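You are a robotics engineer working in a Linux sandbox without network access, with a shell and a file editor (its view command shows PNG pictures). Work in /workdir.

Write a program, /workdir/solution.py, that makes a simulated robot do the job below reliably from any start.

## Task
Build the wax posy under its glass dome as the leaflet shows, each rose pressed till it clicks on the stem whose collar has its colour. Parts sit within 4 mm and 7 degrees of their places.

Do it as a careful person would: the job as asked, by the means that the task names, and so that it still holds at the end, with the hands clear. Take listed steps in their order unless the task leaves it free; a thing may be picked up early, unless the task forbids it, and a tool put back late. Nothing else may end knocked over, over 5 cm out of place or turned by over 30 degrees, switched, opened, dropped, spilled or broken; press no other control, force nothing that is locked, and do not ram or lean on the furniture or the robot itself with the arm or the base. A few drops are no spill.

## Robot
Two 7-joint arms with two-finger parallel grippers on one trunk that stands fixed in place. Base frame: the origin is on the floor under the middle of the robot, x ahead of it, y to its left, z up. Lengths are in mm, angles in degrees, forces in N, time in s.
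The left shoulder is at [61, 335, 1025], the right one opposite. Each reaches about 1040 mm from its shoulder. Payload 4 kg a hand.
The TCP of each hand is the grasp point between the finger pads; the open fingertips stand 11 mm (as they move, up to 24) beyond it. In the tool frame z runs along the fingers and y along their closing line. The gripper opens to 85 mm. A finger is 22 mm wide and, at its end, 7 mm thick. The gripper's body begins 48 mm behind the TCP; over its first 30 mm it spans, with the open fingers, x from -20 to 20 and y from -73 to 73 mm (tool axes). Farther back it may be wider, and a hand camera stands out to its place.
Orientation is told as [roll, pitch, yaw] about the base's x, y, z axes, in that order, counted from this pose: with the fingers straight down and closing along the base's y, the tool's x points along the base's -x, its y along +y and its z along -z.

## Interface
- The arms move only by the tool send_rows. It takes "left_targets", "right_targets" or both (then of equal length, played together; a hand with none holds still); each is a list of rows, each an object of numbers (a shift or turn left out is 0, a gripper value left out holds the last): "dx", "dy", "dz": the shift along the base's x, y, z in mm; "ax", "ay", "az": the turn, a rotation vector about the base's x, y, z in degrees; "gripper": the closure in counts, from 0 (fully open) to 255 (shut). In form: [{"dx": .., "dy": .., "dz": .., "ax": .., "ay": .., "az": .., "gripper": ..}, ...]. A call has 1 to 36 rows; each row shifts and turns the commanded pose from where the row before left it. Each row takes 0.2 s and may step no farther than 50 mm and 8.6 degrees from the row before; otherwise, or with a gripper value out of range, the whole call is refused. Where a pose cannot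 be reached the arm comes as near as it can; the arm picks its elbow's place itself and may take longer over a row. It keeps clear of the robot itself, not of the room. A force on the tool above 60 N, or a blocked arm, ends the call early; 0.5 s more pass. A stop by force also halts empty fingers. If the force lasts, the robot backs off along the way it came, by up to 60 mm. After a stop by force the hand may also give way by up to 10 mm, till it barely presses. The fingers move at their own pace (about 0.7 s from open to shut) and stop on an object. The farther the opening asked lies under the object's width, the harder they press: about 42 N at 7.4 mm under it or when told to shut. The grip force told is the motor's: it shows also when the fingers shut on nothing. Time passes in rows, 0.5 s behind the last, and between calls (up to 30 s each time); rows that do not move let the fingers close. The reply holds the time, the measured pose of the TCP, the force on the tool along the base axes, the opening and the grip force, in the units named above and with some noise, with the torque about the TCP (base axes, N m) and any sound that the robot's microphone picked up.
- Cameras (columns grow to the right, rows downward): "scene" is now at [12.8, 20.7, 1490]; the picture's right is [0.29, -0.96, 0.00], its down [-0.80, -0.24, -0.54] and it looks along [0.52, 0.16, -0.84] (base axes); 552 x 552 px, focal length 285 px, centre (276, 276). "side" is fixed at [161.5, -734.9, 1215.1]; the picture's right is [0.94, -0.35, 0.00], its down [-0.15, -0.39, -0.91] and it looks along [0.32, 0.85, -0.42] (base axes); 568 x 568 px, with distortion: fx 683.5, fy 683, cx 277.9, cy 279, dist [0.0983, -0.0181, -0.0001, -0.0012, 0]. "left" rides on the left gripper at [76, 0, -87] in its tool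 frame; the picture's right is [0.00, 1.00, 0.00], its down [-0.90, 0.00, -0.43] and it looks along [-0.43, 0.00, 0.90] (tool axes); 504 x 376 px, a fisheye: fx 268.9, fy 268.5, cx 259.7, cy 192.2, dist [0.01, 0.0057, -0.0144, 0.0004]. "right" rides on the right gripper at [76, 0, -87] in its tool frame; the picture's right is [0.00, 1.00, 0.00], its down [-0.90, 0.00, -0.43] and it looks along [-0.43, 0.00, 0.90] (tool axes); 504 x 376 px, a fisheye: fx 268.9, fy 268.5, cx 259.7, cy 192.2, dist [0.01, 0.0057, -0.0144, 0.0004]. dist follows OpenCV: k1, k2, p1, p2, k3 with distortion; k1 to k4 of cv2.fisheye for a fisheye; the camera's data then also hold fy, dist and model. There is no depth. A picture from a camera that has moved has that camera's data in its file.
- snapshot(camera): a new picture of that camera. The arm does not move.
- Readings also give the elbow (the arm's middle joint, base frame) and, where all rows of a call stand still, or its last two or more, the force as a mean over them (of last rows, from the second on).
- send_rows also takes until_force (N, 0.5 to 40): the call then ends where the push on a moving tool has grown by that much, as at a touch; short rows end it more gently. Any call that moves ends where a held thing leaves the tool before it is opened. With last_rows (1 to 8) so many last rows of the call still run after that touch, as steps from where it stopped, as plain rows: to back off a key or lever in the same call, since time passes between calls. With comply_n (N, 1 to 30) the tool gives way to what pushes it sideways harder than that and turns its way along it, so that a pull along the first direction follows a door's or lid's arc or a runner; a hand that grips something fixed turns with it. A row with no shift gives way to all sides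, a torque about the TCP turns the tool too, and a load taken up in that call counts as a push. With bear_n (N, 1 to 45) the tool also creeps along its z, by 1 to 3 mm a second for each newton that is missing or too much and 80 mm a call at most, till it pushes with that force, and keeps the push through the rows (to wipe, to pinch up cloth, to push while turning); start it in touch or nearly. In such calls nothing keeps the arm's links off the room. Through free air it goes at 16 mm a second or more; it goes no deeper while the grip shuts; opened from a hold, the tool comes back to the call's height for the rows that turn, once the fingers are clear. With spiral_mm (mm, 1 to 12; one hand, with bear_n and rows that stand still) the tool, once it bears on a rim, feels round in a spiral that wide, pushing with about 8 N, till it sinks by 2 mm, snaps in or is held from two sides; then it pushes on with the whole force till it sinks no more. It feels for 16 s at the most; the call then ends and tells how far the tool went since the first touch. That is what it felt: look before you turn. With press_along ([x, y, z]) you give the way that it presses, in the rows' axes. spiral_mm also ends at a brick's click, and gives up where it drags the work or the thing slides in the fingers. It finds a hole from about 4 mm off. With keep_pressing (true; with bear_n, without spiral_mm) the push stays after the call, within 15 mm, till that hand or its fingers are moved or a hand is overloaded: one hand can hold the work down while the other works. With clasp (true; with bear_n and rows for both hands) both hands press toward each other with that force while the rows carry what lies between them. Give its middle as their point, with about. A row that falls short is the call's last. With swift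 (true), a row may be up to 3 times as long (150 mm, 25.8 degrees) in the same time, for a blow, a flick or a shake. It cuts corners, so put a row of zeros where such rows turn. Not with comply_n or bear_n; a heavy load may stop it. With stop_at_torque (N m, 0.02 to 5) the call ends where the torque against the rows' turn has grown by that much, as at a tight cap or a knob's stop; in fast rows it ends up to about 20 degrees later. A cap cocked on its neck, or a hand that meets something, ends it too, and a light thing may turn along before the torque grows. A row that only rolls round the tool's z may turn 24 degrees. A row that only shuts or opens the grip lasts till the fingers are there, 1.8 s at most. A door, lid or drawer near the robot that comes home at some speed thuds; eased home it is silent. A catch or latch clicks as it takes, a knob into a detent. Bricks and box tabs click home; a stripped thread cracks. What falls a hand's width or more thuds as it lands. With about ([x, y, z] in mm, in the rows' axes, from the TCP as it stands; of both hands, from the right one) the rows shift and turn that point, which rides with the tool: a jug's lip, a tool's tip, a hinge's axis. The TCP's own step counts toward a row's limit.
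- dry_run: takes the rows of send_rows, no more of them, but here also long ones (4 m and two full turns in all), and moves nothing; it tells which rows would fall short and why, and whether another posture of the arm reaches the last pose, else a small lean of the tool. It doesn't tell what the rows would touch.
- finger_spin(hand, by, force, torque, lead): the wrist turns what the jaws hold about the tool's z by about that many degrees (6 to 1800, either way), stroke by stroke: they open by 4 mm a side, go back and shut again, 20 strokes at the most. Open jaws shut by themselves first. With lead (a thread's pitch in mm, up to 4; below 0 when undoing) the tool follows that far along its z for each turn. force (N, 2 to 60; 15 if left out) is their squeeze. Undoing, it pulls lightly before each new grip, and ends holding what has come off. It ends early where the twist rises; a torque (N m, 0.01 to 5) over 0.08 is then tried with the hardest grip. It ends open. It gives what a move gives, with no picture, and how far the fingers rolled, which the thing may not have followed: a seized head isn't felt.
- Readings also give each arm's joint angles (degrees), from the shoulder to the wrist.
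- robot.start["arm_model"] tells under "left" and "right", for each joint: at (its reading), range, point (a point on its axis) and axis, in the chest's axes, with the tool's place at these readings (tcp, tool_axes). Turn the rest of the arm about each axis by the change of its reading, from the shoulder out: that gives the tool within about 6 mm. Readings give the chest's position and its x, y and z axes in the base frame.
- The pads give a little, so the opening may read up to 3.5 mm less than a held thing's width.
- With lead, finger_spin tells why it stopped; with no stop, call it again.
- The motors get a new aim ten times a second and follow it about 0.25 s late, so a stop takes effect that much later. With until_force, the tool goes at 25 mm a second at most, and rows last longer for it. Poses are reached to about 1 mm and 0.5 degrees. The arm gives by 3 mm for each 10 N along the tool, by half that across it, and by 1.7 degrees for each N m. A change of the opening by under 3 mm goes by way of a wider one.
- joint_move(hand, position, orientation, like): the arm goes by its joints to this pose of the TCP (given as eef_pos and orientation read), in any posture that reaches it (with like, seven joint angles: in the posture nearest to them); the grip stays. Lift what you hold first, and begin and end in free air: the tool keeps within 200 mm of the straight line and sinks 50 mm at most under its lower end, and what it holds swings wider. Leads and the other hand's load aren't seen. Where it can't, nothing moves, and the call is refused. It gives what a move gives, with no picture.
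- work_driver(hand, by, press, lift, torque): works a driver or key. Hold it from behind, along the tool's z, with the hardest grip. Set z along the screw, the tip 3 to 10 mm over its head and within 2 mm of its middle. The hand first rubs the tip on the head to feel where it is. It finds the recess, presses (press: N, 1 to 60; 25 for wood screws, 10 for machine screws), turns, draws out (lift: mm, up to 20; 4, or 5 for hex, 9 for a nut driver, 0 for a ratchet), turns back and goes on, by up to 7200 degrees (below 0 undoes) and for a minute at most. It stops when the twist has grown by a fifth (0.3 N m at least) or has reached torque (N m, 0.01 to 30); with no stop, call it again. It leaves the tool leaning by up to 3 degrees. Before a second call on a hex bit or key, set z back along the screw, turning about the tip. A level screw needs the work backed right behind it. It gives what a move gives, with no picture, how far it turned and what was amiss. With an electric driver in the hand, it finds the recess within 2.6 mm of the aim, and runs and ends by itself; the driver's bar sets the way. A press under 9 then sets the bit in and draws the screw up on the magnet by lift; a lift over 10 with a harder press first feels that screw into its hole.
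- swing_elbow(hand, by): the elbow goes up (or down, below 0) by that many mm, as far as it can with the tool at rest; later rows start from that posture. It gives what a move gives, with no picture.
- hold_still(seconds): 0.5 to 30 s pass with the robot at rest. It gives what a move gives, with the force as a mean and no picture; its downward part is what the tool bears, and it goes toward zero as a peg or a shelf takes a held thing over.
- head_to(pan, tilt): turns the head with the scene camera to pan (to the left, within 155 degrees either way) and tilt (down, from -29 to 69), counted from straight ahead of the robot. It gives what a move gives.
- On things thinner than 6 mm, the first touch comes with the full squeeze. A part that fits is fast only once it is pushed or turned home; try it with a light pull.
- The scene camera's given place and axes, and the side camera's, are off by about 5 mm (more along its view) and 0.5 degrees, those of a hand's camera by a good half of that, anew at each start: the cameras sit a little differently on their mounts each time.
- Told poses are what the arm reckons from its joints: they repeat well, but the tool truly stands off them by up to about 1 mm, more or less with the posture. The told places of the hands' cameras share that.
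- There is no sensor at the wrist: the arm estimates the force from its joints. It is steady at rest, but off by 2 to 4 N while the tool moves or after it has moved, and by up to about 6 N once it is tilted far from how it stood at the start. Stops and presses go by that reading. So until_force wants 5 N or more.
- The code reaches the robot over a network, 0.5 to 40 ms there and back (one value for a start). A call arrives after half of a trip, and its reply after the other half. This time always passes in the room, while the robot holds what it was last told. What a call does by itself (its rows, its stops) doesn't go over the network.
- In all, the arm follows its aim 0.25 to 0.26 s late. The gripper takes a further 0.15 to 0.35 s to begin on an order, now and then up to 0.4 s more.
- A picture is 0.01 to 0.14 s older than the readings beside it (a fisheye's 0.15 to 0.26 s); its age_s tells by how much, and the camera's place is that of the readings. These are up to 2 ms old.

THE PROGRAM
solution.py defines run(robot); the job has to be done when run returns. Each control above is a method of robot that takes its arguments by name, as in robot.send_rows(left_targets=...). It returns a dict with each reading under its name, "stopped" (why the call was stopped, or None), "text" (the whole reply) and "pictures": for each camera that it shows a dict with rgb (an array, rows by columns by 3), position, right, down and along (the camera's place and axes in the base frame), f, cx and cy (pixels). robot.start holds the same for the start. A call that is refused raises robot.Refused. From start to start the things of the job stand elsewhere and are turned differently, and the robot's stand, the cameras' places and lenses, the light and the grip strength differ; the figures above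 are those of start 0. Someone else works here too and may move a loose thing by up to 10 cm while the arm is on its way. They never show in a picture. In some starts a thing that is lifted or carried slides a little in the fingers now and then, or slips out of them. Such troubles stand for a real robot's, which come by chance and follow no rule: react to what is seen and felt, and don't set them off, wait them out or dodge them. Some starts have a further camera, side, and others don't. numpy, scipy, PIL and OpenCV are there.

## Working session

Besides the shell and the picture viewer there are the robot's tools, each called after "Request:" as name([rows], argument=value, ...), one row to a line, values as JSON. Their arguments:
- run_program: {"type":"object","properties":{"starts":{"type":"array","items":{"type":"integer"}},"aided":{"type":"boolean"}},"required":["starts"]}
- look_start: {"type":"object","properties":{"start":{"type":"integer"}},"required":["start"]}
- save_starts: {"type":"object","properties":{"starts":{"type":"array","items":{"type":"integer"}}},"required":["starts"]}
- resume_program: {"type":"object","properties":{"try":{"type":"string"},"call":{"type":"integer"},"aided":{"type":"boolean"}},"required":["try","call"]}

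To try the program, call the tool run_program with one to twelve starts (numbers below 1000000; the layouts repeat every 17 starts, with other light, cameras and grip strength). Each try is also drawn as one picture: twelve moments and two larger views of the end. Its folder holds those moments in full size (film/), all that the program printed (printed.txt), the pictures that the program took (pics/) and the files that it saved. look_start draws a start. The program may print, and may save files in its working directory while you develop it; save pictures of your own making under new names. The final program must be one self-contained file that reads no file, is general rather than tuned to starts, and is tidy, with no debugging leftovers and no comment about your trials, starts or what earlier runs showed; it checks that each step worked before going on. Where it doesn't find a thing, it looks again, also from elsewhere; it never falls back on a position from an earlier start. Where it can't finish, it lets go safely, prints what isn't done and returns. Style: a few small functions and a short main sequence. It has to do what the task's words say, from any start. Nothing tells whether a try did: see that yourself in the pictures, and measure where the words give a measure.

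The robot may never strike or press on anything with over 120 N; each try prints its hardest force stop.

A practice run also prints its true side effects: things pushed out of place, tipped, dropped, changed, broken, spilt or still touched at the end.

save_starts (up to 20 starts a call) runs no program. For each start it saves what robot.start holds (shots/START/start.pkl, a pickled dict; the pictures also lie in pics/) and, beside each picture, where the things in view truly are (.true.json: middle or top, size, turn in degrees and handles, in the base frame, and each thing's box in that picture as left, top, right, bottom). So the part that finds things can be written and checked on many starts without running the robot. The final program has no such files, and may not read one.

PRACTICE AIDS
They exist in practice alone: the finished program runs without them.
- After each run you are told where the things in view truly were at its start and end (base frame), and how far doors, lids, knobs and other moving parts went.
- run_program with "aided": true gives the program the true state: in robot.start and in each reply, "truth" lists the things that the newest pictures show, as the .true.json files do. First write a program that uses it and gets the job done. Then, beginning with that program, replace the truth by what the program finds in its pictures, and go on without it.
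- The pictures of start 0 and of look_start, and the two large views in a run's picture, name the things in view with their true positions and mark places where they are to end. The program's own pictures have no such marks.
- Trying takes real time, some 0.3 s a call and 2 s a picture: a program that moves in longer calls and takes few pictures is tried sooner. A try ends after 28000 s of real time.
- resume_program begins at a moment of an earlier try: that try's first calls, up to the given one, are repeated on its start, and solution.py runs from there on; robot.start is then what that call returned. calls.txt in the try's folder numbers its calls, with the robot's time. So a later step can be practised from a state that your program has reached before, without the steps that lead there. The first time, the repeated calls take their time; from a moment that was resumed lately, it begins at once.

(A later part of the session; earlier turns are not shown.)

```bash
cd /workdir; ls; ls dev runs; cat dev/base.py; for s in 1 18 35; do echo == $s; head -60 runs/007_start$s/printed.txt; done
```

```text
dev
pics
runs
shots
solution.py
start0
truth.txt
dev:
base.py
geo.py
mont.py
show.py
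t1.py
t2.py

runs:
002_start1
003_start1
004_start1
005_start1
006_start1
007_start1
007_start18
007_start35
import numpy as np, time, pickle
np.set_printoptions(suppress=True, linewidth=200)
from scipy.spatial.transform import Rotation as Rot
R0 = np.diag([-1., 1., -1.])
def rv(w): return Rot.from_rotvec(w, degrees=True).as_matrix()
def rpy(o): return Rot.from_euler('xyz', o, degrees=True).as_matrix() @ R0
def orient(q): return rv([q[4], q[5], 0]) @ rv([0, 0, q[3]]) @ R0
def lean(yaw, pitch):
    "tilt vector for a pitch about the hand's own closing axis (negative: camera looks more level)"
    a = np.radians(yaw); return [yaw, -np.sin(a)*pitch, np.cos(a)*pitch]
def counts(mm): return float(np.clip(255*(1-mm/85), 0, 255))
LOG = []
class Arm:
    def __init__(s, robot, side):
        s.robot, s.side = robot, side
        s.take(robot.start); s.q = np.zeros(6); s.sync()
    def take(s, r):
        s.r = r
        s.p = np.array(r[s.side+'_eef_pos'], float); s.R = rpy(r[s.side+'_orientation'])
        s.F = np.array(r[s.side+'_ft_force']); s.w = r[s.side+'_opening']
        return r
    def sync(s):
        z = -s.R[:,2]; ax = np.cross([0,0,1.], z); n = np.linalg.norm(ax)
        t = ax/n*np.degrees(np.arctan2(n, z[2])) if n > 1e-9 else np.zeros(3)
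        M = rv(t).T @ s.R @ R0; yaw = np.degrees(np.arctan2(M[1,0], M[0,0]))
        yaw = s.q[3] + (yaw - s.q[3] + 180) % 360 - 180
        s.q = np.r_[s.p, yaw, t[:2]]
    def rows(s, q0, q1, step=40, turn=8):
        d = q1-q0
        n = int(max(1, np.ceil(np.linalg.norm(d[:3])/step), np.ceil(np.linalg.norm(d[3:])/turn)))
        out = []
        for i in range(n):
            a, b = q0+d*i/n, q0+d*(i+1)/n
            w = Rot.from_matrix(orient(b)@orient(a).T).as_rotvec(degrees=True)
            out.append(dict(zip(('dx','dy','dz','ax','ay','az'), map(float, np.r_[d[:3]/n, w]))))
        return out
    def send(s, rows, **k):
        return s.take(s.robot.send_rows(**{s.side+'_targets': rows}, **k))
    def go(s, p, o=None, step=40, still=1, quiet=False, **k):
        q = np.r_[p, s.q[3:] if o is None else o].astype(float)
        rows = s.rows(s.q, q, step) + [{}]*still
        for i in range(0, len(rows), 36):
            r = s.send(rows[i:i+36], **k)
            if r['stopped']: break
        s.q = q
        err = s.p-q[:3]; ang = Rot.from_matrix(s.R@orient(q).T).as_rotvec(degrees=True)
        if not quiet or r['stopped']:
            print(s.side, 'go', np.round(q,1), 'err', err.round(1), ang.round(1), r['stopped'], 't', r['clock'], 'F', s.F, 'j', np.round(r[s.side+'_joint angles']).astype(int), s.extra(r))
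        if r["stopped"] or np.linalg.norm(err) > 4 or np.linalg.norm(ang) > 2: s.sync()
        return r
    def extra(s, r):
        known = ('stopped','text','clock','chest position','chest axes','head pan, tilt','truth','pictures')
        return {k:v for k,v in r.items() if k not in known and not k.startswith(('left_','right_')) and 'allow a turn' not in k}
    def by(s, d, **k): return s.go(s.q[:3]+np.array(d,float), **k)
    def grip(s, c):
        r = s.send([{'gripper': c}]); print(s.side, 'grip', c, s.w, r[s.side+'_finger_force'], 't', r['clock'], s.F, s.extra(r)); return r
    def look(s, tag='', cam=None):
        cam = cam or s.side
        r = s.robot.snapshot(camera=cam); p = r['pictures'][cam]
        LOG.append(dict(tag=tag, cam=cam, pic=p, read={k:v for k,v in s.r.items() if k not in ('pictures','text','truth')}, truth=r.get('truth')))
        return p
def dump(): pickle.dump(LOG, open('log.pkl','wb'))
def T(R=np.eye(3), p=(0,0,0)):
    M=np.eye(4); M[:3,:3]=R; M[:3,3]=p; return M
def toq(side, M):
    R=M[:3,:3]; z=-R[:,2]; ax=np.cross([0,0,1.],z); n=np.linalg.norm(ax)
    t=ax/n*np.degrees(np.arctan2(n,z[2])) if n>1e-9 else np.zeros(3)
    Y=rv(t).T@R@R0; yaw=np.degrees(np.arctan2(Y[1,0],Y[0,0]))
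    s=1 if side=='left' else -1
    W=M[:3,3]+310*z; az=np.degrees(np.arctan2(W[1]-s*335,W[0]-60))
    yaw=az+s*((s*(yaw-az))%360)
    return np.r_[M[:3,3],yaw,t[:2]]
def leaf_grasp(beta, cam=1, c=(0,5.5,19)):
    b=np.array([0,-np.sin(np.radians(beta)),np.cos(np.radians(beta))]); u=np.array([0,-b[2],b[1]])
    x=cam*u; z=-b
    return T(np.c_[x,np.cross(z,x),z], np.array(c)+11*u+24*b)
def leaf_pose(centre,yaw,tilt):
    R=rv([0,0,yaw])@rv([-tilt,0,0]); return T(R,np.array(centre,float)-R@[0,6,24])
def tr(r,*names): print('   truth',[(t['name'],t['centre'],t['yaw'],t['tilt']) for t in (r.get('truth') or []) if any(n in t['name'] for n in names)])
== 1
left grip 177.0 26.0 0.1 t 7.4 [ 0.9  0.7 -1.6] {}
left grip 255 16.1 30.9 t 10.1 [-0.2  0.  -0.1] {}
left go [450.  50. 790.  60.  -0.   0.] err [ 0.  -0.1 11.5] [0.1 0.1 0. ] stopped in row 6 (left hand): the force on the tool changed by as much as was asked; the commanded pose now lies on the row's line, as far along as the tool got t 15.4 F [-0.4  0.9  0.4] j [ 26  41 -14  98  14  43  73] {'stopped in row 6 (left hand)': "the force on the tool changed by as much as was asked; the commanded pose now lies on the row's line, as far along as the tool got"}
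left grip 183.0 23.9 0.1 t 16.5 [ 0.7  0.8 -0.7] {}
   truth [('green stem holder', [450.0, 50.0, 774.0], 150.0, 0)]
left go [407.5 241.1 798.3 110.  -37.6 -13.7] err [-0.1 -0.8 -0.5] [ 0.  -0.1 -0. ] None t 23.7 F [-2.1 -1.4 -0.1] j [-48  48 -40 134 -72  12 160] {}
   truth [('wax leaf', [414.0, -246.0, 743.0], 17.0, 73), ('wax leaf', [417.0, 215.0, 743.0], 20.0, 73), ('wax leaf', [528.0, -27.0, 743.0], -8.0, 73), ('leaflet', [632.0, 9.0, 888.0], -87.0, 0)]
left go [416.3 216.9 767.7 110.  -37.6 -13.7] err [ 0.3 -0.3 -0.5] [ 0.1 -0.1  0.1] None t 25.1 F [-2.4 -2.4  0.1] j [-53  66 -57 134 -69 -11 159] {}
left grip 255 8.4 30.8 t 26.3 [-2.2 -2.4  0.2] {}
   truth [('wax leaf', [414.0, -246.0, 743.0], 17.0, 73), ('wax leaf', [415.0, 206.0, 752.0], 150.0, 81), ('wax leaf', [528.0, -27.0, 743.0], -8.0, 73), ('leaflet', [632.0, 9.0, 888.0], -87.0, 0)]
left go [416.3 216.9 847.7 110.  -37.6 -13.7] err [-0.1 -0.9 -0.6] [ 0.1 -0.   0.1] None t 28.2 F [-1.3 -1.5  1.1] j [-41  36 -36 133 -64  21 144] {}
   truth [('wax leaf', [414.0, -246.0, 743.0], 17.0, 73), ('wax leaf', [415.0, 206.0, 832.0], 150.0, 81), ('wax leaf', [528.0, -27.0, 743.0], -8.0, 73), ('leaflet', [632.0, 9.0, 888.0], -87.0, 0)]
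left go [457.6  36.8 809.1 300.  -28.6 -16.5] err [ 0.3 -1.4  4.3] [-0.4 -0.6 -0.2] None t 36.0 F [-4.2  0.1 10.6] j [  24   35   -2  126 -119   20  -29] {}
   truth [('green stem holder', [450.0, 50.0, 774.0], 151.0, 0), ('wax leaf', [414.0, -246.0, 743.0], 17.0, 73), ('wax leaf', [469.0, 28.0, 800.0], -49.0, 20), ('wax leaf', [528.0, -27.0, 743.0], -8.0, 73), ('leaflet', [632.0, 9.0, 888.0], -87.0, 0)]
left go [457.6  36.8 791.1 300.  -28.6 -16.5] err [ 0.2 -0.7 22.7] [-0.4 -0.6 -0.1] stopped in row 3 (left hand): the force on the tool changed by as much as was asked; the commanded pose now lies on the row's line, as far along as the tool got t 37.2 F [-1.2 -1.   1.7] j [  24   35   -2  126 -119   20  -29] {'stopped in row 3 (left hand)': "the force on the tool changed by as much as was asked; the commanded pose now lies on the row's line, as far along as the tool got"}
clock: 37.2
left_eef_pos: [457.8, 36.1, 813.8]
left_orientation: [0.4, -33.7, -60.3]
left_ft_force: [-1.2, -1.0, 1.7]
left_wrist_torque: [0.03, -0.33, 0.25]
left_opening: 8.4
left_finger_force: 30.6
left_joint angles: [23.7, 35.2, -1.7, 126.0, -118.7, 19.9, -29.0]
left_elbow: [284.1, 237.0, 1368.7]

   truth [('wax leaf', [414.0, -246.0, 743.0], 17.0, 73), ('wax leaf', [469.0, 29.0, 800.0], -49.0, 20), ('wax leaf', [528.0, -27.0, 743.0], -8.0, 73), ('leaflet', [632.0, 9.0, 888.0], -87.0, 0)]
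left grip 183.0 23.9 0.1 t 38.4 [-2.6 -1.7  0.4] {}
left go [438.5  69.9 853.8 300.  -28.6 -16.5] err [ 0.1 -0.1 -0.8] [ 0.4  0.6 -0. ] None t 40.0 F [-3.  -1.2  0.4] j [  9  28 -16 129 -97  12 -48] {}
   truth [('green stem holder', [450.0, 50.0, 774.0], 151.0, 0), ('wax leaf', [414.0, -246.0, 743.0], 17.0, 73), ('wax leaf', [454.0, 36.0, 776.0], -72.0, 87), ('wax leaf', [528.0, -27.0, 743.0], -8.0, 73), ('leaflet', [632.0, 9.0, 888.0], -87.0, 0)]
right grip 195.0 19.5 0.0 t 50.5 [ 0.  -0.8  1.5] {}
right grip 255 9.6 31.5 t 53.3 [-0.3 -0.9  2.9] {}
   truth [('short stem', [435.0, 25.0, 799.0], -31.0, 1)]
right go [435.5  24.9 807.  -30.    0.    0. ] err [-0.8  1.   5.8] [-0.1 -0.1 -0.2] stopped in row 8 (right hand): the force on the tool changed by as much as was asked; the commanded pose now lies on the row's line, as far along as the tool got t 61.0 F [-2.  -2.2  3.1] j [ 18  52 -45  89  42  57  74] {'stopped in row 8 (right hand)': "the force on the tool changed by as much as was asked; the commanded pose now lies on the row's line, as far along as the tool got"}
clock: 61.0
left_eef_pos: [400.5, 298.9, 998.7]
left_orientation: [-0.2, 0.8, 90.4]
left_ft_force: [-0.5, 0.3, -0.9]
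left_wrist_torque: [0.01, -0.21, 0.01]
left_opening: 23.9
left_finger_force: 0.1
left_joint angles: [-4.9, 8.1, -10.5, 107.2, 0.8, 64.6, 83.8]
left_elbow: [117.0, 339.9, 1442.0]
right
right grip 201.0 18.3 0.0 t 62.1 [-1.4 -2.1  2. ] {}
   truth [('green stem holder', [450.0, 50.0, 774.0], 150.0, 0), ('short stem', [435.0, 26.0, 785.0], -31.0, 0)]
right grip 195.0 20.5 0.0 t 67.3 [-1.4 -0.9  0.5] {}
right grip 255 9.6 30.9 t 70.1 [-0.2  1.1  2.5] {}
   truth [('medium stem', [436.0, 76.0, 806.0], -151.0, 1)]
right go [ 435.5   75.1  820.  -150.     0.    -0. ] err [0.3 1.  5.8] [ 0.1 -0.1  0.3] stopped in row 8 (right hand): the force on the tool changed by as much as was asked; the commanded pose now lies on the row's line, as far along as the tool got t 77.6 F [-1.4 -2.6  2.4] j [ 36  47 -19  80  17  55 -29] {'stopped in row 8 (right hand)': "the force on the tool changed by as much as was asked; the commanded pose now lies on the row's line, as far along as the tool got"}
clock: 77.6
left_eef_pos: [400.5, 298.9, 998.7]
left_orientation: [-0.2, 0.8, 90.4]
left_ft_force: [0.5, 0.4, -0.1]
left_wrist_torque: [-0.01, 0.02, -0.02]
left_opening: 23.9
left_finger_force: 0.1
left_joint angles: [-4.9, 8.1, -10.5, 107.2, 0.8, 64.6, 83.8]
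left_elbow: [117.0, 339.9, 1442.0]
right
right grip 201.0 18.3 0.0 t 79.0 [ 0.  -1.9  0.9] {}
== 18
left grip 177.0 26.4 0.1 t 7.2 [ 0.7 -0.3  0.2] {}
left grip 255 16.0 36.3 t 9.8 [ 0.4 -0.6 -0.8] {}
left go [450.  50. 790.  60.  -0.   0.] err [-0.3 -0.9 11.3] [ 0.1 -0.   0.2] stopped in row 6 (left hand): the force on the tool changed by as much as was asked; the commanded pose now lies on the row's line, as far along as the tool got t 15.2 F [ 0.1 -0.4  0. ] j [ 26  42 -16  98  16  43  71] {'stopped in row 6 (left hand)': "the force on the tool changed by as much as was asked; the commanded pose now lies on the row's line, as far along as the tool got"}
left grip 183.0 24.0 0.1 t 16.3 [ 0.9 -1.1 -0.9] {}
   truth [('green stem holder', [450.0, 50.0, 774.0], 151.0, 0)]
left go [407.5 241.1 798.3 110.  -37.6 -13.7] err [ 0.2 -0.6 -0.8] [ 0.1 -0.   0.1] None t 23.2 F [-1.1 -1.4 -0.2] j [-49  50 -42 134 -68  10 157] {}
   truth [('wax leaf', [414.0, -246.0, 743.0], 17.0, 73), ('wax leaf', [417.0, 215.0, 743.0], 20.0, 73), ('wax leaf', [528.0, -27.0, 743.0], -8.0, 73), ('leaflet', [632.0, 9.0, 888.0], -87.0, 0)]
left go [416.3 216.9 767.7 110.  -37.6 -13.7] err [ 0.6 -0.9 -0.9] [0.1 0.  0. ] None t 24.6 F [-0.8  0.3 -0.2] j [-52  65 -56 134 -67 -10 157] {}
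left grip 255 8.4 36.7 t 25.7 [-0.6  0.2 -0.3] {}
   truth [('wax leaf', [414.0, -246.0, 743.0], 17.0, 73), ('wax leaf', [415.0, 207.0, 751.0], 129.0, 81), ('wax leaf', [528.0, -27.0, 743.0], -8.0, 73), ('leaflet', [632.0, 9.0, 888.0], -87.0, 0)]
left go [416.3 216.9 847.7 110.  -37.6 -13.7] err [ 0.1 -0.4 -1. ] [ 0.1  0.  -0.1] None t 27.5 F [-1.6  0.3  0.4] j [-43  38 -39 133 -61  19 140] {}
   truth [('wax leaf', [414.0, -246.0, 743.0], 17.0, 73), ('wax leaf', [414.0, 207.0, 830.0], 129.0, 81), ('wax leaf', [528.0, -27.0, 743.0], -8.0, 73), ('leaflet', [632.0, 9.0, 888.0], -87.0, 0)]
left go [457.6  36.8 809.1 300.  -28.6 -16.5] err [ 0.6 -1.9  4.5] [-0.4 -0.5  0.1] None t 35.3 F [-1.9  1.4 11.5] j [  24   35   -2  126 -119   20  -29] {}
   truth [('green stem holder', [451.0, 50.0, 774.0], 151.0, 0), ('wax leaf', [414.0, -246.0, 743.0], 17.0, 73), ('wax leaf', [468.0, 27.0, 800.0], -56.0, 18), ('wax leaf', [528.0, -27.0, 743.0], -8.0, 73), ('leaflet', [632.0, 9.0, 888.0], -87.0, 0)]
left go [457.6  36.8 791.1 300.  -28.6 -16.5] err [ 1.  -1.  22.7] [-0.3 -0.4  0.1] stopped in row 3 (left hand): the force on the tool changed by as much as was asked; the commanded pose now lies on the row's line, as far along as the tool got t 36.5 F [-1.4  1.7  3.5] j [  23   35   -3  126 -118   19  -30] {'stopped in row 3 (left hand)': "the force on the tool changed by as much as was asked; the commanded pose now lies on the row's line, as far along as the tool got"}
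clock: 36.5
left_eef_pos: [458.6, 35.8, 813.8]
left_orientation: [0.2, -33.5, -60.0]
left_ft_force: [-1.4, 1.7, 3.5]
left_wrist_torque: [0.02, -0.1, 0.05]
left_opening: 8.4
left_finger_force: 36.9
left_joint angles: [23.1, 35.2, -2.6, 125.8, -118.3, 19.2, -29.5]
left_elbow: [285.1, 239.9, 1369.1]
ri
   truth [('wax leaf', [414.0, -246.0, 743.0], 17.0, 73), ('wax leaf', [469.0, 28.0, 800.0], -56.0, 18), ('wax leaf', [528.0, -27.0, 743.0], -8.0, 73), ('leaflet', [632.0, 9.0, 888.0], -87.0, 0)]
left grip 183.0 23.6 0.1 t 37.6 [-0.7  1.2  0. ] {}
left go [438.5  69.9 853.8 300.  -28.6 -16.5] err [-1.1  0.4 -0.3] [ 0.6  0.3 -0. ] None t 39.2 F [-1.1  1.7 -1. ] j [  9  28 -16 129 -98  12 -46] {}
   truth [('green stem holder', [451.0, 50.0, 774.0], 151.0, 0), ('wax leaf', [414.0, -246.0, 743.0], 17.0, 73), ('wax leaf', [447.0, 44.0, 773.0], 37.0, 79), ('wax leaf', [528.0, -27.0, 743.0], -8.0, 73), ('leaflet', [632.0, 9.0, 888.0], -87.0, 0)]
right grip 195.0 20.0 0.1 t 49.7 [-0.4  0.3  2.1] {}
right grip 255 9.6 37.0 t 52.7 [-0.3 -0.9  2.1] {}
   truth [('short stem', [435.0, 26.0, 799.0], -31.0, 1)]
right go [435.5  24.9 807.  -30.    0.    0. ] err [-0.8  0.7  6.6] [-0.1  0.2 -0.1] stopped in row 8 (right hand): the force on the tool changed by as much as was asked; the commanded pose now lies on the row's line, as far along as the tool got t 60.3 F [0.  0.8 3. ] j [ 22  49 -37  89  34  54  80] {'stopped in row 8 (right hand)': "the force on the tool changed by as much as was asked; the commanded pose now lies on the row's line, as far along as the tool got"}
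clock: 60.3
left_eef_pos: [399.9, 299.4, 998.9]
left_orientation: [0.0, 0.7, 89.9]
left_ft_force: [0.2, -0.4, 0.6]
left_wrist_torque: [0.13, 0.12, -0.07]
left_opening: 23.6
left_finger_force: 0.1
left_joint angles: [-3.9, 8.0, -9.3, 107.2, 0.6, 64.8, 84.5]
left_elbow: [117.0, 338.8, 1442.1]
right_ee
right grip 201.0 18.0 0.0 t 61.2 [0.2 0.9 1.8] {}
   truth [('green stem holder', [450.0, 51.0, 774.0], 149.0, 0), ('short stem', [435.0, 26.0, 785.0], -31.0, 0)]
right grip 195.0 20.4 0.0 t 66.4 [-0.9  0.1  0.5] {}
right grip 255 9.6 36.8 t 69.2 [-0.3  0.  -0.2] {}
   truth [('medium stem', [435.0, 75.0, 806.0], -151.0, 1)]
right go [ 435.5   75.1  820.  -150.     0.    -0. ] err [0.5 1.1 5.2] [-0.  -0.1 -0. ] stopped in row 8 (right hand): the force on the tool changed by as much as was asked; the commanded pose now lies on the row's line, as far along as the tool got t 76.7 F [-0.3 -0.3  2.4] j [ 41  46 -10  80   9  54 -24] {'stopped in row 8 (right hand)': "the force on the tool changed by as much as was asked; the commanded pose now lies on the row's line, as far along as the tool got"}
clock: 76.7
left_eef_pos: [399.9, 299.4, 998.9]
left_orientation: [0.0, 0.7, 89.9]
left_ft_force: [0.7, -0.3, 0.1]
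left_wrist_torque: [0.02, 0.08, 0.0]
left_opening: 23.6
left_finger_force: 0.2
left_joint angles: [-3.9, 8.0, -9.3, 107.2, 0.6, 64.8, 84.5]
left_elbow: [117.0, 338.8, 1442.1]
right_eef_
right grip 201.0 18.0 0.1 t 77.8 [ 0.  -0.1  1.5] {}
== 35
left grip 177.0 26.4 0.1 t 7.6 [ 1.6 -1.1 -0.2] {}
left grip 255 16.1 31.7 t 10.0 [ 0.3 -1.2 -0.1] {}
left go [450.  50. 790.  60.  -0.   0.] err [ 0.1 -0.1 10.3] [ 0.2 -0.1  0. ] stopped in row 6 (left hand): the force on the tool changed by as much as was asked; the commanded pose now lies on the row's line, as far along as the tool got t 15.3 F [ 1.2 -2.   0.7] j [ 25  42 -17  98  17  43  70] {'stopped in row 6 (left hand)': "the force on the tool changed by as much as was asked; the commanded pose now lies on the row's line, as far along as the tool got"}
left grip 183.0 24.0 0.1 t 16.7 [ 1.6 -1.8  0.4] {}
   truth [('green stem holder', [450.0, 50.0, 774.0], 151.0, 0)]
left go [407.5 241.1 798.3 110.  -37.6 -13.7] err [-0.4 -0.7 -0.4] [ 0.  -0.1  0.2] None t 23.8 F [ 2.4 -1.3  0.3] j [-51  51 -44 134 -63   8 152] {}
   truth [('wax leaf', [414.0, -246.0, 743.0], 17.0, 73), ('wax leaf', [417.0, 215.0, 743.0], 20.0, 73), ('wax leaf', [528.0, -27.0, 743.0], -8.0, 73), ('leaflet', [632.0, 9.0, 888.0], -87.0, 0)]
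left go [416.3 216.9 767.7 110.  -37.6 -13.7] err [ 0.5 -0.2 -0.2] [ 0.  -0.1  0.2] None t 25.0 F [ 2.1 -1.8  0.9] j [-52  64 -55 134 -63  -8 153] {}
left grip 255 14.9 31.7 t 26.1 [ 1.9 -1.6  3.8] {}
   truth [('wax leaf', [414.0, -246.0, 743.0], 17.0, 73), ('wax leaf', [416.0, 217.0, 743.0], 20.0, 73), ('wax leaf', [528.0, -27.0, 743.0], -8.0, 73), ('leaflet', [632.0, 9.0, 888.0], -87.0, 0)]
left go [416.3 216.9 847.7 110.  -37.6 -13.7] err [ 0.  -0.8 -0.1] [ 0.  -0.1  0.2] None t 27.7 F [ 2.5 -2.   1.9] j [-46  39 -44 133 -56  16 135] {}
   truth [('wax leaf', [414.0, -246.0, 743.0], 17.0, 73), ('wax leaf', [415.0, 217.0, 822.0], 20.0, 72), ('wax leaf', [528.0, -27.0, 743.0], -8.0, 73), ('leaflet', [632.0, 9.0, 888.0], -87.0, 0)]
left go [457.6  36.8 809.1 300.  -28.6 -16.5] err [-0.5 -0.7 -1.1] [-0.1 -0.  -0.3] None t 35.5 F [ 2.3 -2.7 -0.6] j [  23   36   -2  126 -119   19  -29] {}
   truth [('green stem holder', [450.0, 50.0, 774.0], 151.0, 0), ('wax leaf', [414.0, -246.0, 743.0], 17.0, 73), ('wax leaf', [469.0, 14.0, 801.0], -150.0, 1), ('wax leaf', [528.0, -27.0, 743.0], -8.0, 73), ('leaflet', [632.0, 9.0, 888.0], -87.0, 0)]
left go [457.6  36.8 791.1 300.  -28.6 -16.5] err [ 0.3 -1.4 14.5] [-0.4 -0.4 -0.3] stopped in row 4 (left hand): the force on the tool changed by as much as was asked; the commanded pose now lies on the row's line, as far along as the tool got t 36.8 F [ 1.9 -3.9  0.1] j [  24   36   -1  126 -120   21  -27] {'stopped in row 4 (left hand)': "the force on the tool changed by as much as was asked; the commanded pose now lies on the row's line, as far along as the tool got"}
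clock: 36.8
left_eef_pos: [457.9, 35.4, 805.6]
left_orientation: [0.2, -33.6, -60.4]
left_ft_force: [1.9, -3.9, 0.1]
left_wrist_torque: [0.55, 0.22, 0.0]
left_opening: 14.9
left_finger_force: 32.0
left_joint angles: [24.1, 36.5, -1.1, 126.0, -120.2, 20.9, -27.1]
left_elbow: [291.1, 233.0, 1363.1]
ri
   truth [('wax leaf', [414.0, -246.0, 743.0], 17.0, 73), ('wax leaf', [470.0, 13.0, 799.0], -150.0, 1), ('wax leaf', [528.0, -27.0, 743.0], -8.0, 73), ('leaflet', [632.0, 9.0, 888.0], -87.0, 0)]
left grip 183.0 24.0 0.0 t 37.9 [ 1.6 -2.8 -0.3] {}
left go [438.5  69.9 853.8 300.  -28.6 -16.5] err [-0.2  0.8  0.1] [0.2 0.4 0.1] None t 39.5 F [ 2.2 -2.8  1.5] j [  9  28 -16 129 -98  13 -46] {}
   truth [('green stem holder', [450.0, 50.0, 774.0], 151.0, 0), ('wax leaf', [414.0, -246.0, 743.0], 17.0, 73), ('wax leaf', [472.0, 12.0, 791.0], -150.0, 15), ('wax leaf', [528.0, -27.0, 743.0], -8.0, 73), ('leaflet', [632.0, 9.0, 888.0], -87.0, 0)]
right grip 195.0 19.9 0.1 t 50.1 [-0.7 -0.3  0.5] {}
right grip 255 9.6 32.8 t 52.9 [ 1.7 -1.6  0.5] {}
   truth [('short stem', [435.0, 25.0, 799.0], -31.0, 1)]
right go [435.5  24.9 807.  -30.    0.    0. ] err [0.2 1.2 6.5] [-0.3  0.2 -0.1] stopped in row 8 (right hand): the force on the tool changed by as much as was asked; the commanded pose now lies on the row's line, as far along as the tool got t 60.5 F [0.  0.3 0.7] j [ 23  49 -36  88  33  54  81] {'stopped in row 8 (right hand)': "the force on the tool changed by as much as was asked; the commanded pose now lies on the row's line, as far along as the tool got"}
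clock: 60.5
left_eef_pos: [399.8, 300.2, 999.5]
left_orientation: [-0.2, 0.6, 90.3]
left_ft_force: [-1.2, -2.0, -0.7]
left_wrist_torque: [0.35, -0.15, 0.18]
left_opening: 24.0
left_finger_force: 0.1
left_joint angles: [-5.1, 8.0, -10.6, 107.2, 1.0, 64.7, 83.9]
left_elbow: [115.9, 341.1, 1441.9]
righ
right grip 201.0 18.0 0.1 t 61.6 [ 0.4  0.8 -0.4] {}
   truth [('green stem holder', [450.0, 50.0, 774.0], 150.0, 0), ('short stem', [435.0, 25.0, 785.0], -31.0, 0)]
right grip 195.0 20.4 0.0 t 66.8 [0.9 0.5 1.1] {}
right grip 255 9.6 31.4 t 69.6 [-0.5  0.7 -0.1] {}
   truth [('medium stem', [436.0, 74.0, 806.0], -151.0, 1)]
right go [ 435.5   75.1  820.  -150.     0.    -0. ] err [1.5 2.  5.1] [-0.1 -0.4  0.1] None t 76.9 F [ 0.1 -1.8  9.5] j [ 42  46  -9  80   9  54 -24] {}
clock: 76.9
left_eef_pos: [399.7, 300.2, 999.5]
left_orientation: [-0.2, 0.6, 90.3]
left_ft_force: [0.3, -1.9, -0.5]
left_wrist_torque: [0.36, 0.03, 0.12]
left_opening: 24.0
left_finger_force: 0.1
left_joint angles: [-5.1, 8.0, -10.6, 107.2, 1.0, 64.7, 83.9]
left_elbow: [115.9, 341.1, 1441.9]
right_
right grip 201.0 18.0 0.1 t 78.7 [ 0.2 -0.2  0.9] {}
```

```bash
cd /workdir; cat dev/geo.py; cat dev/show.py; cat dev/mont.py; sed -n '/^def run/,$p' solution.py
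```

```text
import numpy as np, cv2, pickle
from scipy.spatial.transform import Rotation as Rot
from scipy.optimize import least_squares
def rv(w): return Rot.from_rotvec(w, degrees=True).as_matrix()
class Cam:
    def __init__(s, pic, corr=np.zeros(6)):
        s.pic=pic; s.rgb=pic['rgb']
        A=np.c_[pic['right'],pic['down'],pic['along']]; u,_,vt=np.linalg.svd(A); A=u@vt
        s.A0=A; s.p0=np.array(pic['position'],float)
        s.f=np.array([pic['f'],pic.get('fy',pic['f'])]); s.c=np.array([pic['cx'],pic['cy']]); s.k=np.array(pic.get('dist',[0]*4)); s.fish=pic.get('model')=='fisheye'
        s.set(corr)
    def set(s,corr):
        s.A=s.A0@rv(corr[3:6]); s.p=s.p0+s.A0@corr[:3]
    def proj(s,P):
        X=(np.asarray(P,float)-s.p)@s.A
        if not s.fish: return X[...,:2]/X[...,2:]*s.f+s.c
        r=np.hypot(X[...,0],X[...,1])+1e-12; t=np.arctan2(r,X[...,2]); t2=t*t
        td=t*(1+t2*(s.k[0]+t2*(s.k[1]+t2*(s.k[2]+t2*s.k[3]))))
        return X[...,:2]*(td/r)[...,None]*s.f+s.c
    def ray(s,uv):
        x=(np.asarray(uv,float)-s.c)/s.f
        if not s.fish:
            d=np.concatenate([x,np.ones_like(x[...,:1])],-1); d/=np.linalg.norm(d,axis=-1,keepdims=True); return d@s.A.T
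        td=np.linalg.norm(x,axis=-1)+1e-12; t=td.copy()
        for _ in range(6):
            t2=t*t; t=td/(1+t2*(s.k[0]+t2*(s.k[1]+t2*(s.k[2]+t2*s.k[3]))))
        d=np.concatenate([x*(np.sin(t)/td)[...,None],np.cos(t)[...,None]],-1)
        return d@s.A.T
    def onz(s,uv,z):
        d=s.ray(uv); return s.p+d*((z-s.p[2])/d[...,2])[...,None]
def tri(cams,uvs):
    M=np.zeros((3,3)); b=np.zeros(3)
    for c,uv in zip(cams,uvs):
        d=c.ray(uv); Q=np.eye(3)-np.outer(d,d); M+=Q; b+=Q@c.p
    return np.linalg.solve(M,b)
def ortho(cam,centre,half,res,z=None,ax=None):
    n=int(2*half/res); g=(np.arange(n)-(n-1)/2)*res
    u,v=ax if ax is not None else (np.array([0,-1.,0]),np.array([-1.,0,0]))
    P=np.array(centre,float)+g[None,:,None]*u+g[:,None,None]*v
    uv=cam.proj(P).astype(np.float32)
    return cv2.remap(cam.rgb,uv[...,0],uv[...,1],cv2.INTER_CUBIC)
def ba(pics, verbose=True, intr=False):
    cams=[Cam(p) for p in pics]
    sift=cv2.SIFT_create(contrastThreshold=0.02)
    F=[]
    for c in cams:
        g=cv2.cvtColor(c.rgb,cv2.COLOR_RGB2GRAY)
        g=cv2.resize(g,None,fx=2,fy=2,interpolation=cv2.INTER_CUBIC)
        k,d=sift.detectAndCompute(g,None); F.append(((np.array([x.pt for x in k])-0.25+0.5)/2-0.5,d))
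    M=[]
    bf=cv2.BFMatcher()
    for i in range(len(cams)):
        for j in range(i):
            if np.linalg.norm(cams[i].p-cams[j].p)<20: continue
            for m,n in bf.knnMatch(F[i][1],F[j][1],k=2):
                if m.distance<0.7*n.distance:
                    a,b=F[i][0][m.queryIdx],F[j][0][m.trainIdx]
                    if np.linalg.norm(a-b)>4: M.append((i,j,*a,*b))
    M=np.array(M); I=M[:,0].astype(int); J=M[:,1].astype(int)
    def res(x):
        for c in cams:
            c.set(x[:6])
            if intr: c.f=np.array([c.pic['f'],c.pic['fy']])*(1+x[6]/1000); c.c=np.array([c.pic['cx'],c.pic['cy']])+x[7:9]
        da=np.zeros((len(M),3)); db=da.copy(); P=np.array([c.p for c in cams])
        for k,c in enumerate(cams):
            da[I==k]=c.ray(M[I==k,2:4]); db[J==k]=c.ray(M[J==k,4:6])
        b=P[I]-P[J]; b/=np.linalg.norm(b,axis=1,keepdims=True)
        na=np.cross(b,da); nb=np.cross(b,db)
        return 269*np.sum(na*db,1)/np.sqrt((na**2).sum(1)+(nb**2).sum(1))
    x=np.zeros(9 if intr else 6)
    for fs in (3,1,0.4): 
        s=least_squares(res,x,loss='cauchy',f_scale=fs); x=s.x
    r=res(x); ok=abs(r)<1.5
    if verbose:
        C=np.linalg.inv(s.jac.T@s.jac)*r[ok].var()
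        print('matches',len(M),'inl',ok.sum(),'rms',r[ok].std().round(3),'mad',np.median(abs(r)).round(3),'x',x.round(2),'sd',np.sqrt(np.diag(C)).round(2))
    return x
def grid(img,res,step=10,col=(255,255,0)):
    img=np.ascontiguousarray(img); n=img.shape[0]; c=(n-1)/2; o=img.copy()
    k=int(c*res/step)
    for i in range(-k,k+1):
        x=int(round(c+i*step/res))
        cv2.line(o,(x,0),(x,n),col,1); cv2.line(o,(0,x),(n,x),col,1)
    img=cv2.addWeighted(img,0.75,o,0.25,0)
    for i in range(-k,k+1):
        x=int(round(c+i*step/res))
        cv2.putText(img,str(i*step),(x-8,12),0,0.35,(255,0,0)); cv2.putText(img,str(i*step),(0,x+3),0,0.35,(255,0,0))
    return img
def save(ims,cols=3,name='/workdir/pics/a.png'):
    h=max(i.shape[0] for i in ims); w=max(i.shape[1] for i in ims); rows=(len(ims)+cols-1)//cols
    W=np.zeros((rows*h,cols*w,3),np.uint8)
    for k,i in enumerate(ims):
        if i.ndim==2: i=np.dstack([i]*3)
        W[k//cols*h:k//cols*h+i.shape[0],k%cols*w:k%cols*w+i.shape[1]]=np.clip(i,0,255)
    cv2.imwrite(name,W[...,::-1])
def gam(i,g=0.6): return (255*(i/255.)**g).astype(np.uint8)
import sys; sys.path.insert(0,'/workdir/dev')
from geo import *
L=pickle.load(open(sys.argv[1]+'/log.pkl','rb'))
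tags=sys.argv[2].split(',')
sc=float(sys.argv[4]) if len(sys.argv)>4 else 1
ims=[]
for i,l in enumerate(L):
    if l['tag'] in tags or str(i) in tags or tags==['all']:
        im=np.ascontiguousarray(l['pic']['rgb'][::-1,::-1]); im=cv2.resize(im,None,fx=sc,fy=sc,interpolation=cv2.INTER_CUBIC)
        cv2.putText(im,f"{i} {l['tag']}",(5,15),0,0.5,(255,255,0)); ims.append(im)
save(ims,int(sys.argv[3]) if len(sys.argv)>3 else 4)
import sys, glob
from PIL import Image, ImageDraw
def mont(fs, out, cols=3, sc=1.27, rot=True):
    w,h=int(504*sc),int(376*sc)
    rows=(len(fs)+cols-1)//cols
    W=Image.new('RGB',(cols*w,rows*h))
    for k,f in enumerate(fs):
        im=Image.open(f).convert('RGB')
        if rot and im.size==(504,376): im=im.rotate(180)
        im=im.resize((w,h),Image.BICUBIC) if im.size==(504,376) else im.resize((h,h),Image.BICUBIC)
        ImageDraw.Draw(im).text((5,5),f.split('/')[-1],fill=(255,255,0))
        W.paste(im,(k%cols*w,k//cols*h))
    W.save(out)
if __name__=='__main__':
    fs=sorted(glob.glob(sys.argv[1]))
    a,b=int(sys.argv[2]),int(sys.argv[3])
    print(len(fs))
    mont(fs[a:b],'/workdir/pics/a.png',cols=int(sys.argv[4]) if len(sys.argv)>4 else 3, sc=float(sys.argv[5]) if len(sys.argv)>5 else 1.27)
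def run(robot):
    t0=time.time()
    L, R = Arm(robot,'left'), Arm(robot,'right')
    def goM(A,M,d=(0,0,0),**k):
        q=toq(A.side,M); return A.go(q[:3]+np.array(d,float),q[3:],**k)
    def look(A,tag,*names,cam=None):
        A.look(tag,cam); tr(LOG[-1],*names)
    R.go([330,-420,1000],lean(-90,0),quiet=True)
    L.go([309,73,900],lean(74,0),quiet=True); L.grip(counts(26)); L.go([309,73,783],quiet=True); L.grip(255); L.by([0,0,60],quiet=True)
    L.go([450,50,843],lean(60,0),quiet=True); L.go([450,50,812],quiet=True)
    L.go([450,50,790],until_force=20,step=5); L.grip(counts(24)); L.by([0,0,60],still=3,quiet=True); look(L,'placed','holder')
    # leaf into the slot at 300 degrees
    G=leaf_grasp(33); P=leaf_pose([417,215,743.2],20,73)@G
    L.go([417,215,1000],toq('left',P)[3:],quiet=True); goM(L,P,(0,0,200),quiet=True)
    goM(L,P,-40*P[:3,2],still=3); look(L,'leafpre','leaf'); goM(L,P,still=2); L.grip(255); look(L,'leafheld','leaf')
    L.by([0,0,80],still=3); look(L,'leafheld','leaf')
    a=300; S=T(rv([0,0,a-90]),[450+32*np.cos(np.radians(a)),50+32*np.sin(np.radians(a)),762])@G
    goM(L,S,(0,0,80),quiet=True); goM(L,S,(0,0,14),still=3); look(L,'leafover','leaf','holder')
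    r=goM(L,S,(0,0,-4),until_force=8,step=3); print(r['text'][:300]); look(L,'leafin','leaf')
    L.grip(counts(24)); goM(L,S,-70*S[:3,2],still=3); look(L,'leafdone','leaf','holder')
    L.go([400,300,1000],lean(90,0),quiet=True)
    # stems
    seats={'short':240,'medium':120,'long':0,'tall':None}
    for n,p,ln in (('short',(460,-67),42),('medium',(459,-147),55),('long',(460,-107),68),('tall',(458,-187),97)):
        R.go([*p,920],lean(-90,0),quiet=True); R.grip(counts(20)); R.go([*p,750+ln-17+24],still=2,quiet=True); R.grip(255); R.go([*p,930],quiet=True)
        a=seats[n]; c=np.array([450,50.])+(0 if a is None else 29*np.array([np.cos(np.radians(a)),np.sin(np.radians(a))]))
        yaw=-90 if a is None else {240:-30,120:-150,0:-90}[a]
        z=762+ln+7
        R.go([*c,z+80],lean(yaw,0),quiet=True); R.go([*c,z+(32 if a is None else 16)],still=3,quiet=True); look(R,'stemover',n)
        r=R.go([*c,z-4],until_force=10,step=3); print(r['text'][:300])
        R.grip(counts(18)); R.by([0,0,70],still=3,quiet=True); look(R,'stemdone',n,'holder')
    dump(); print('wall',time.time()-t0)
```

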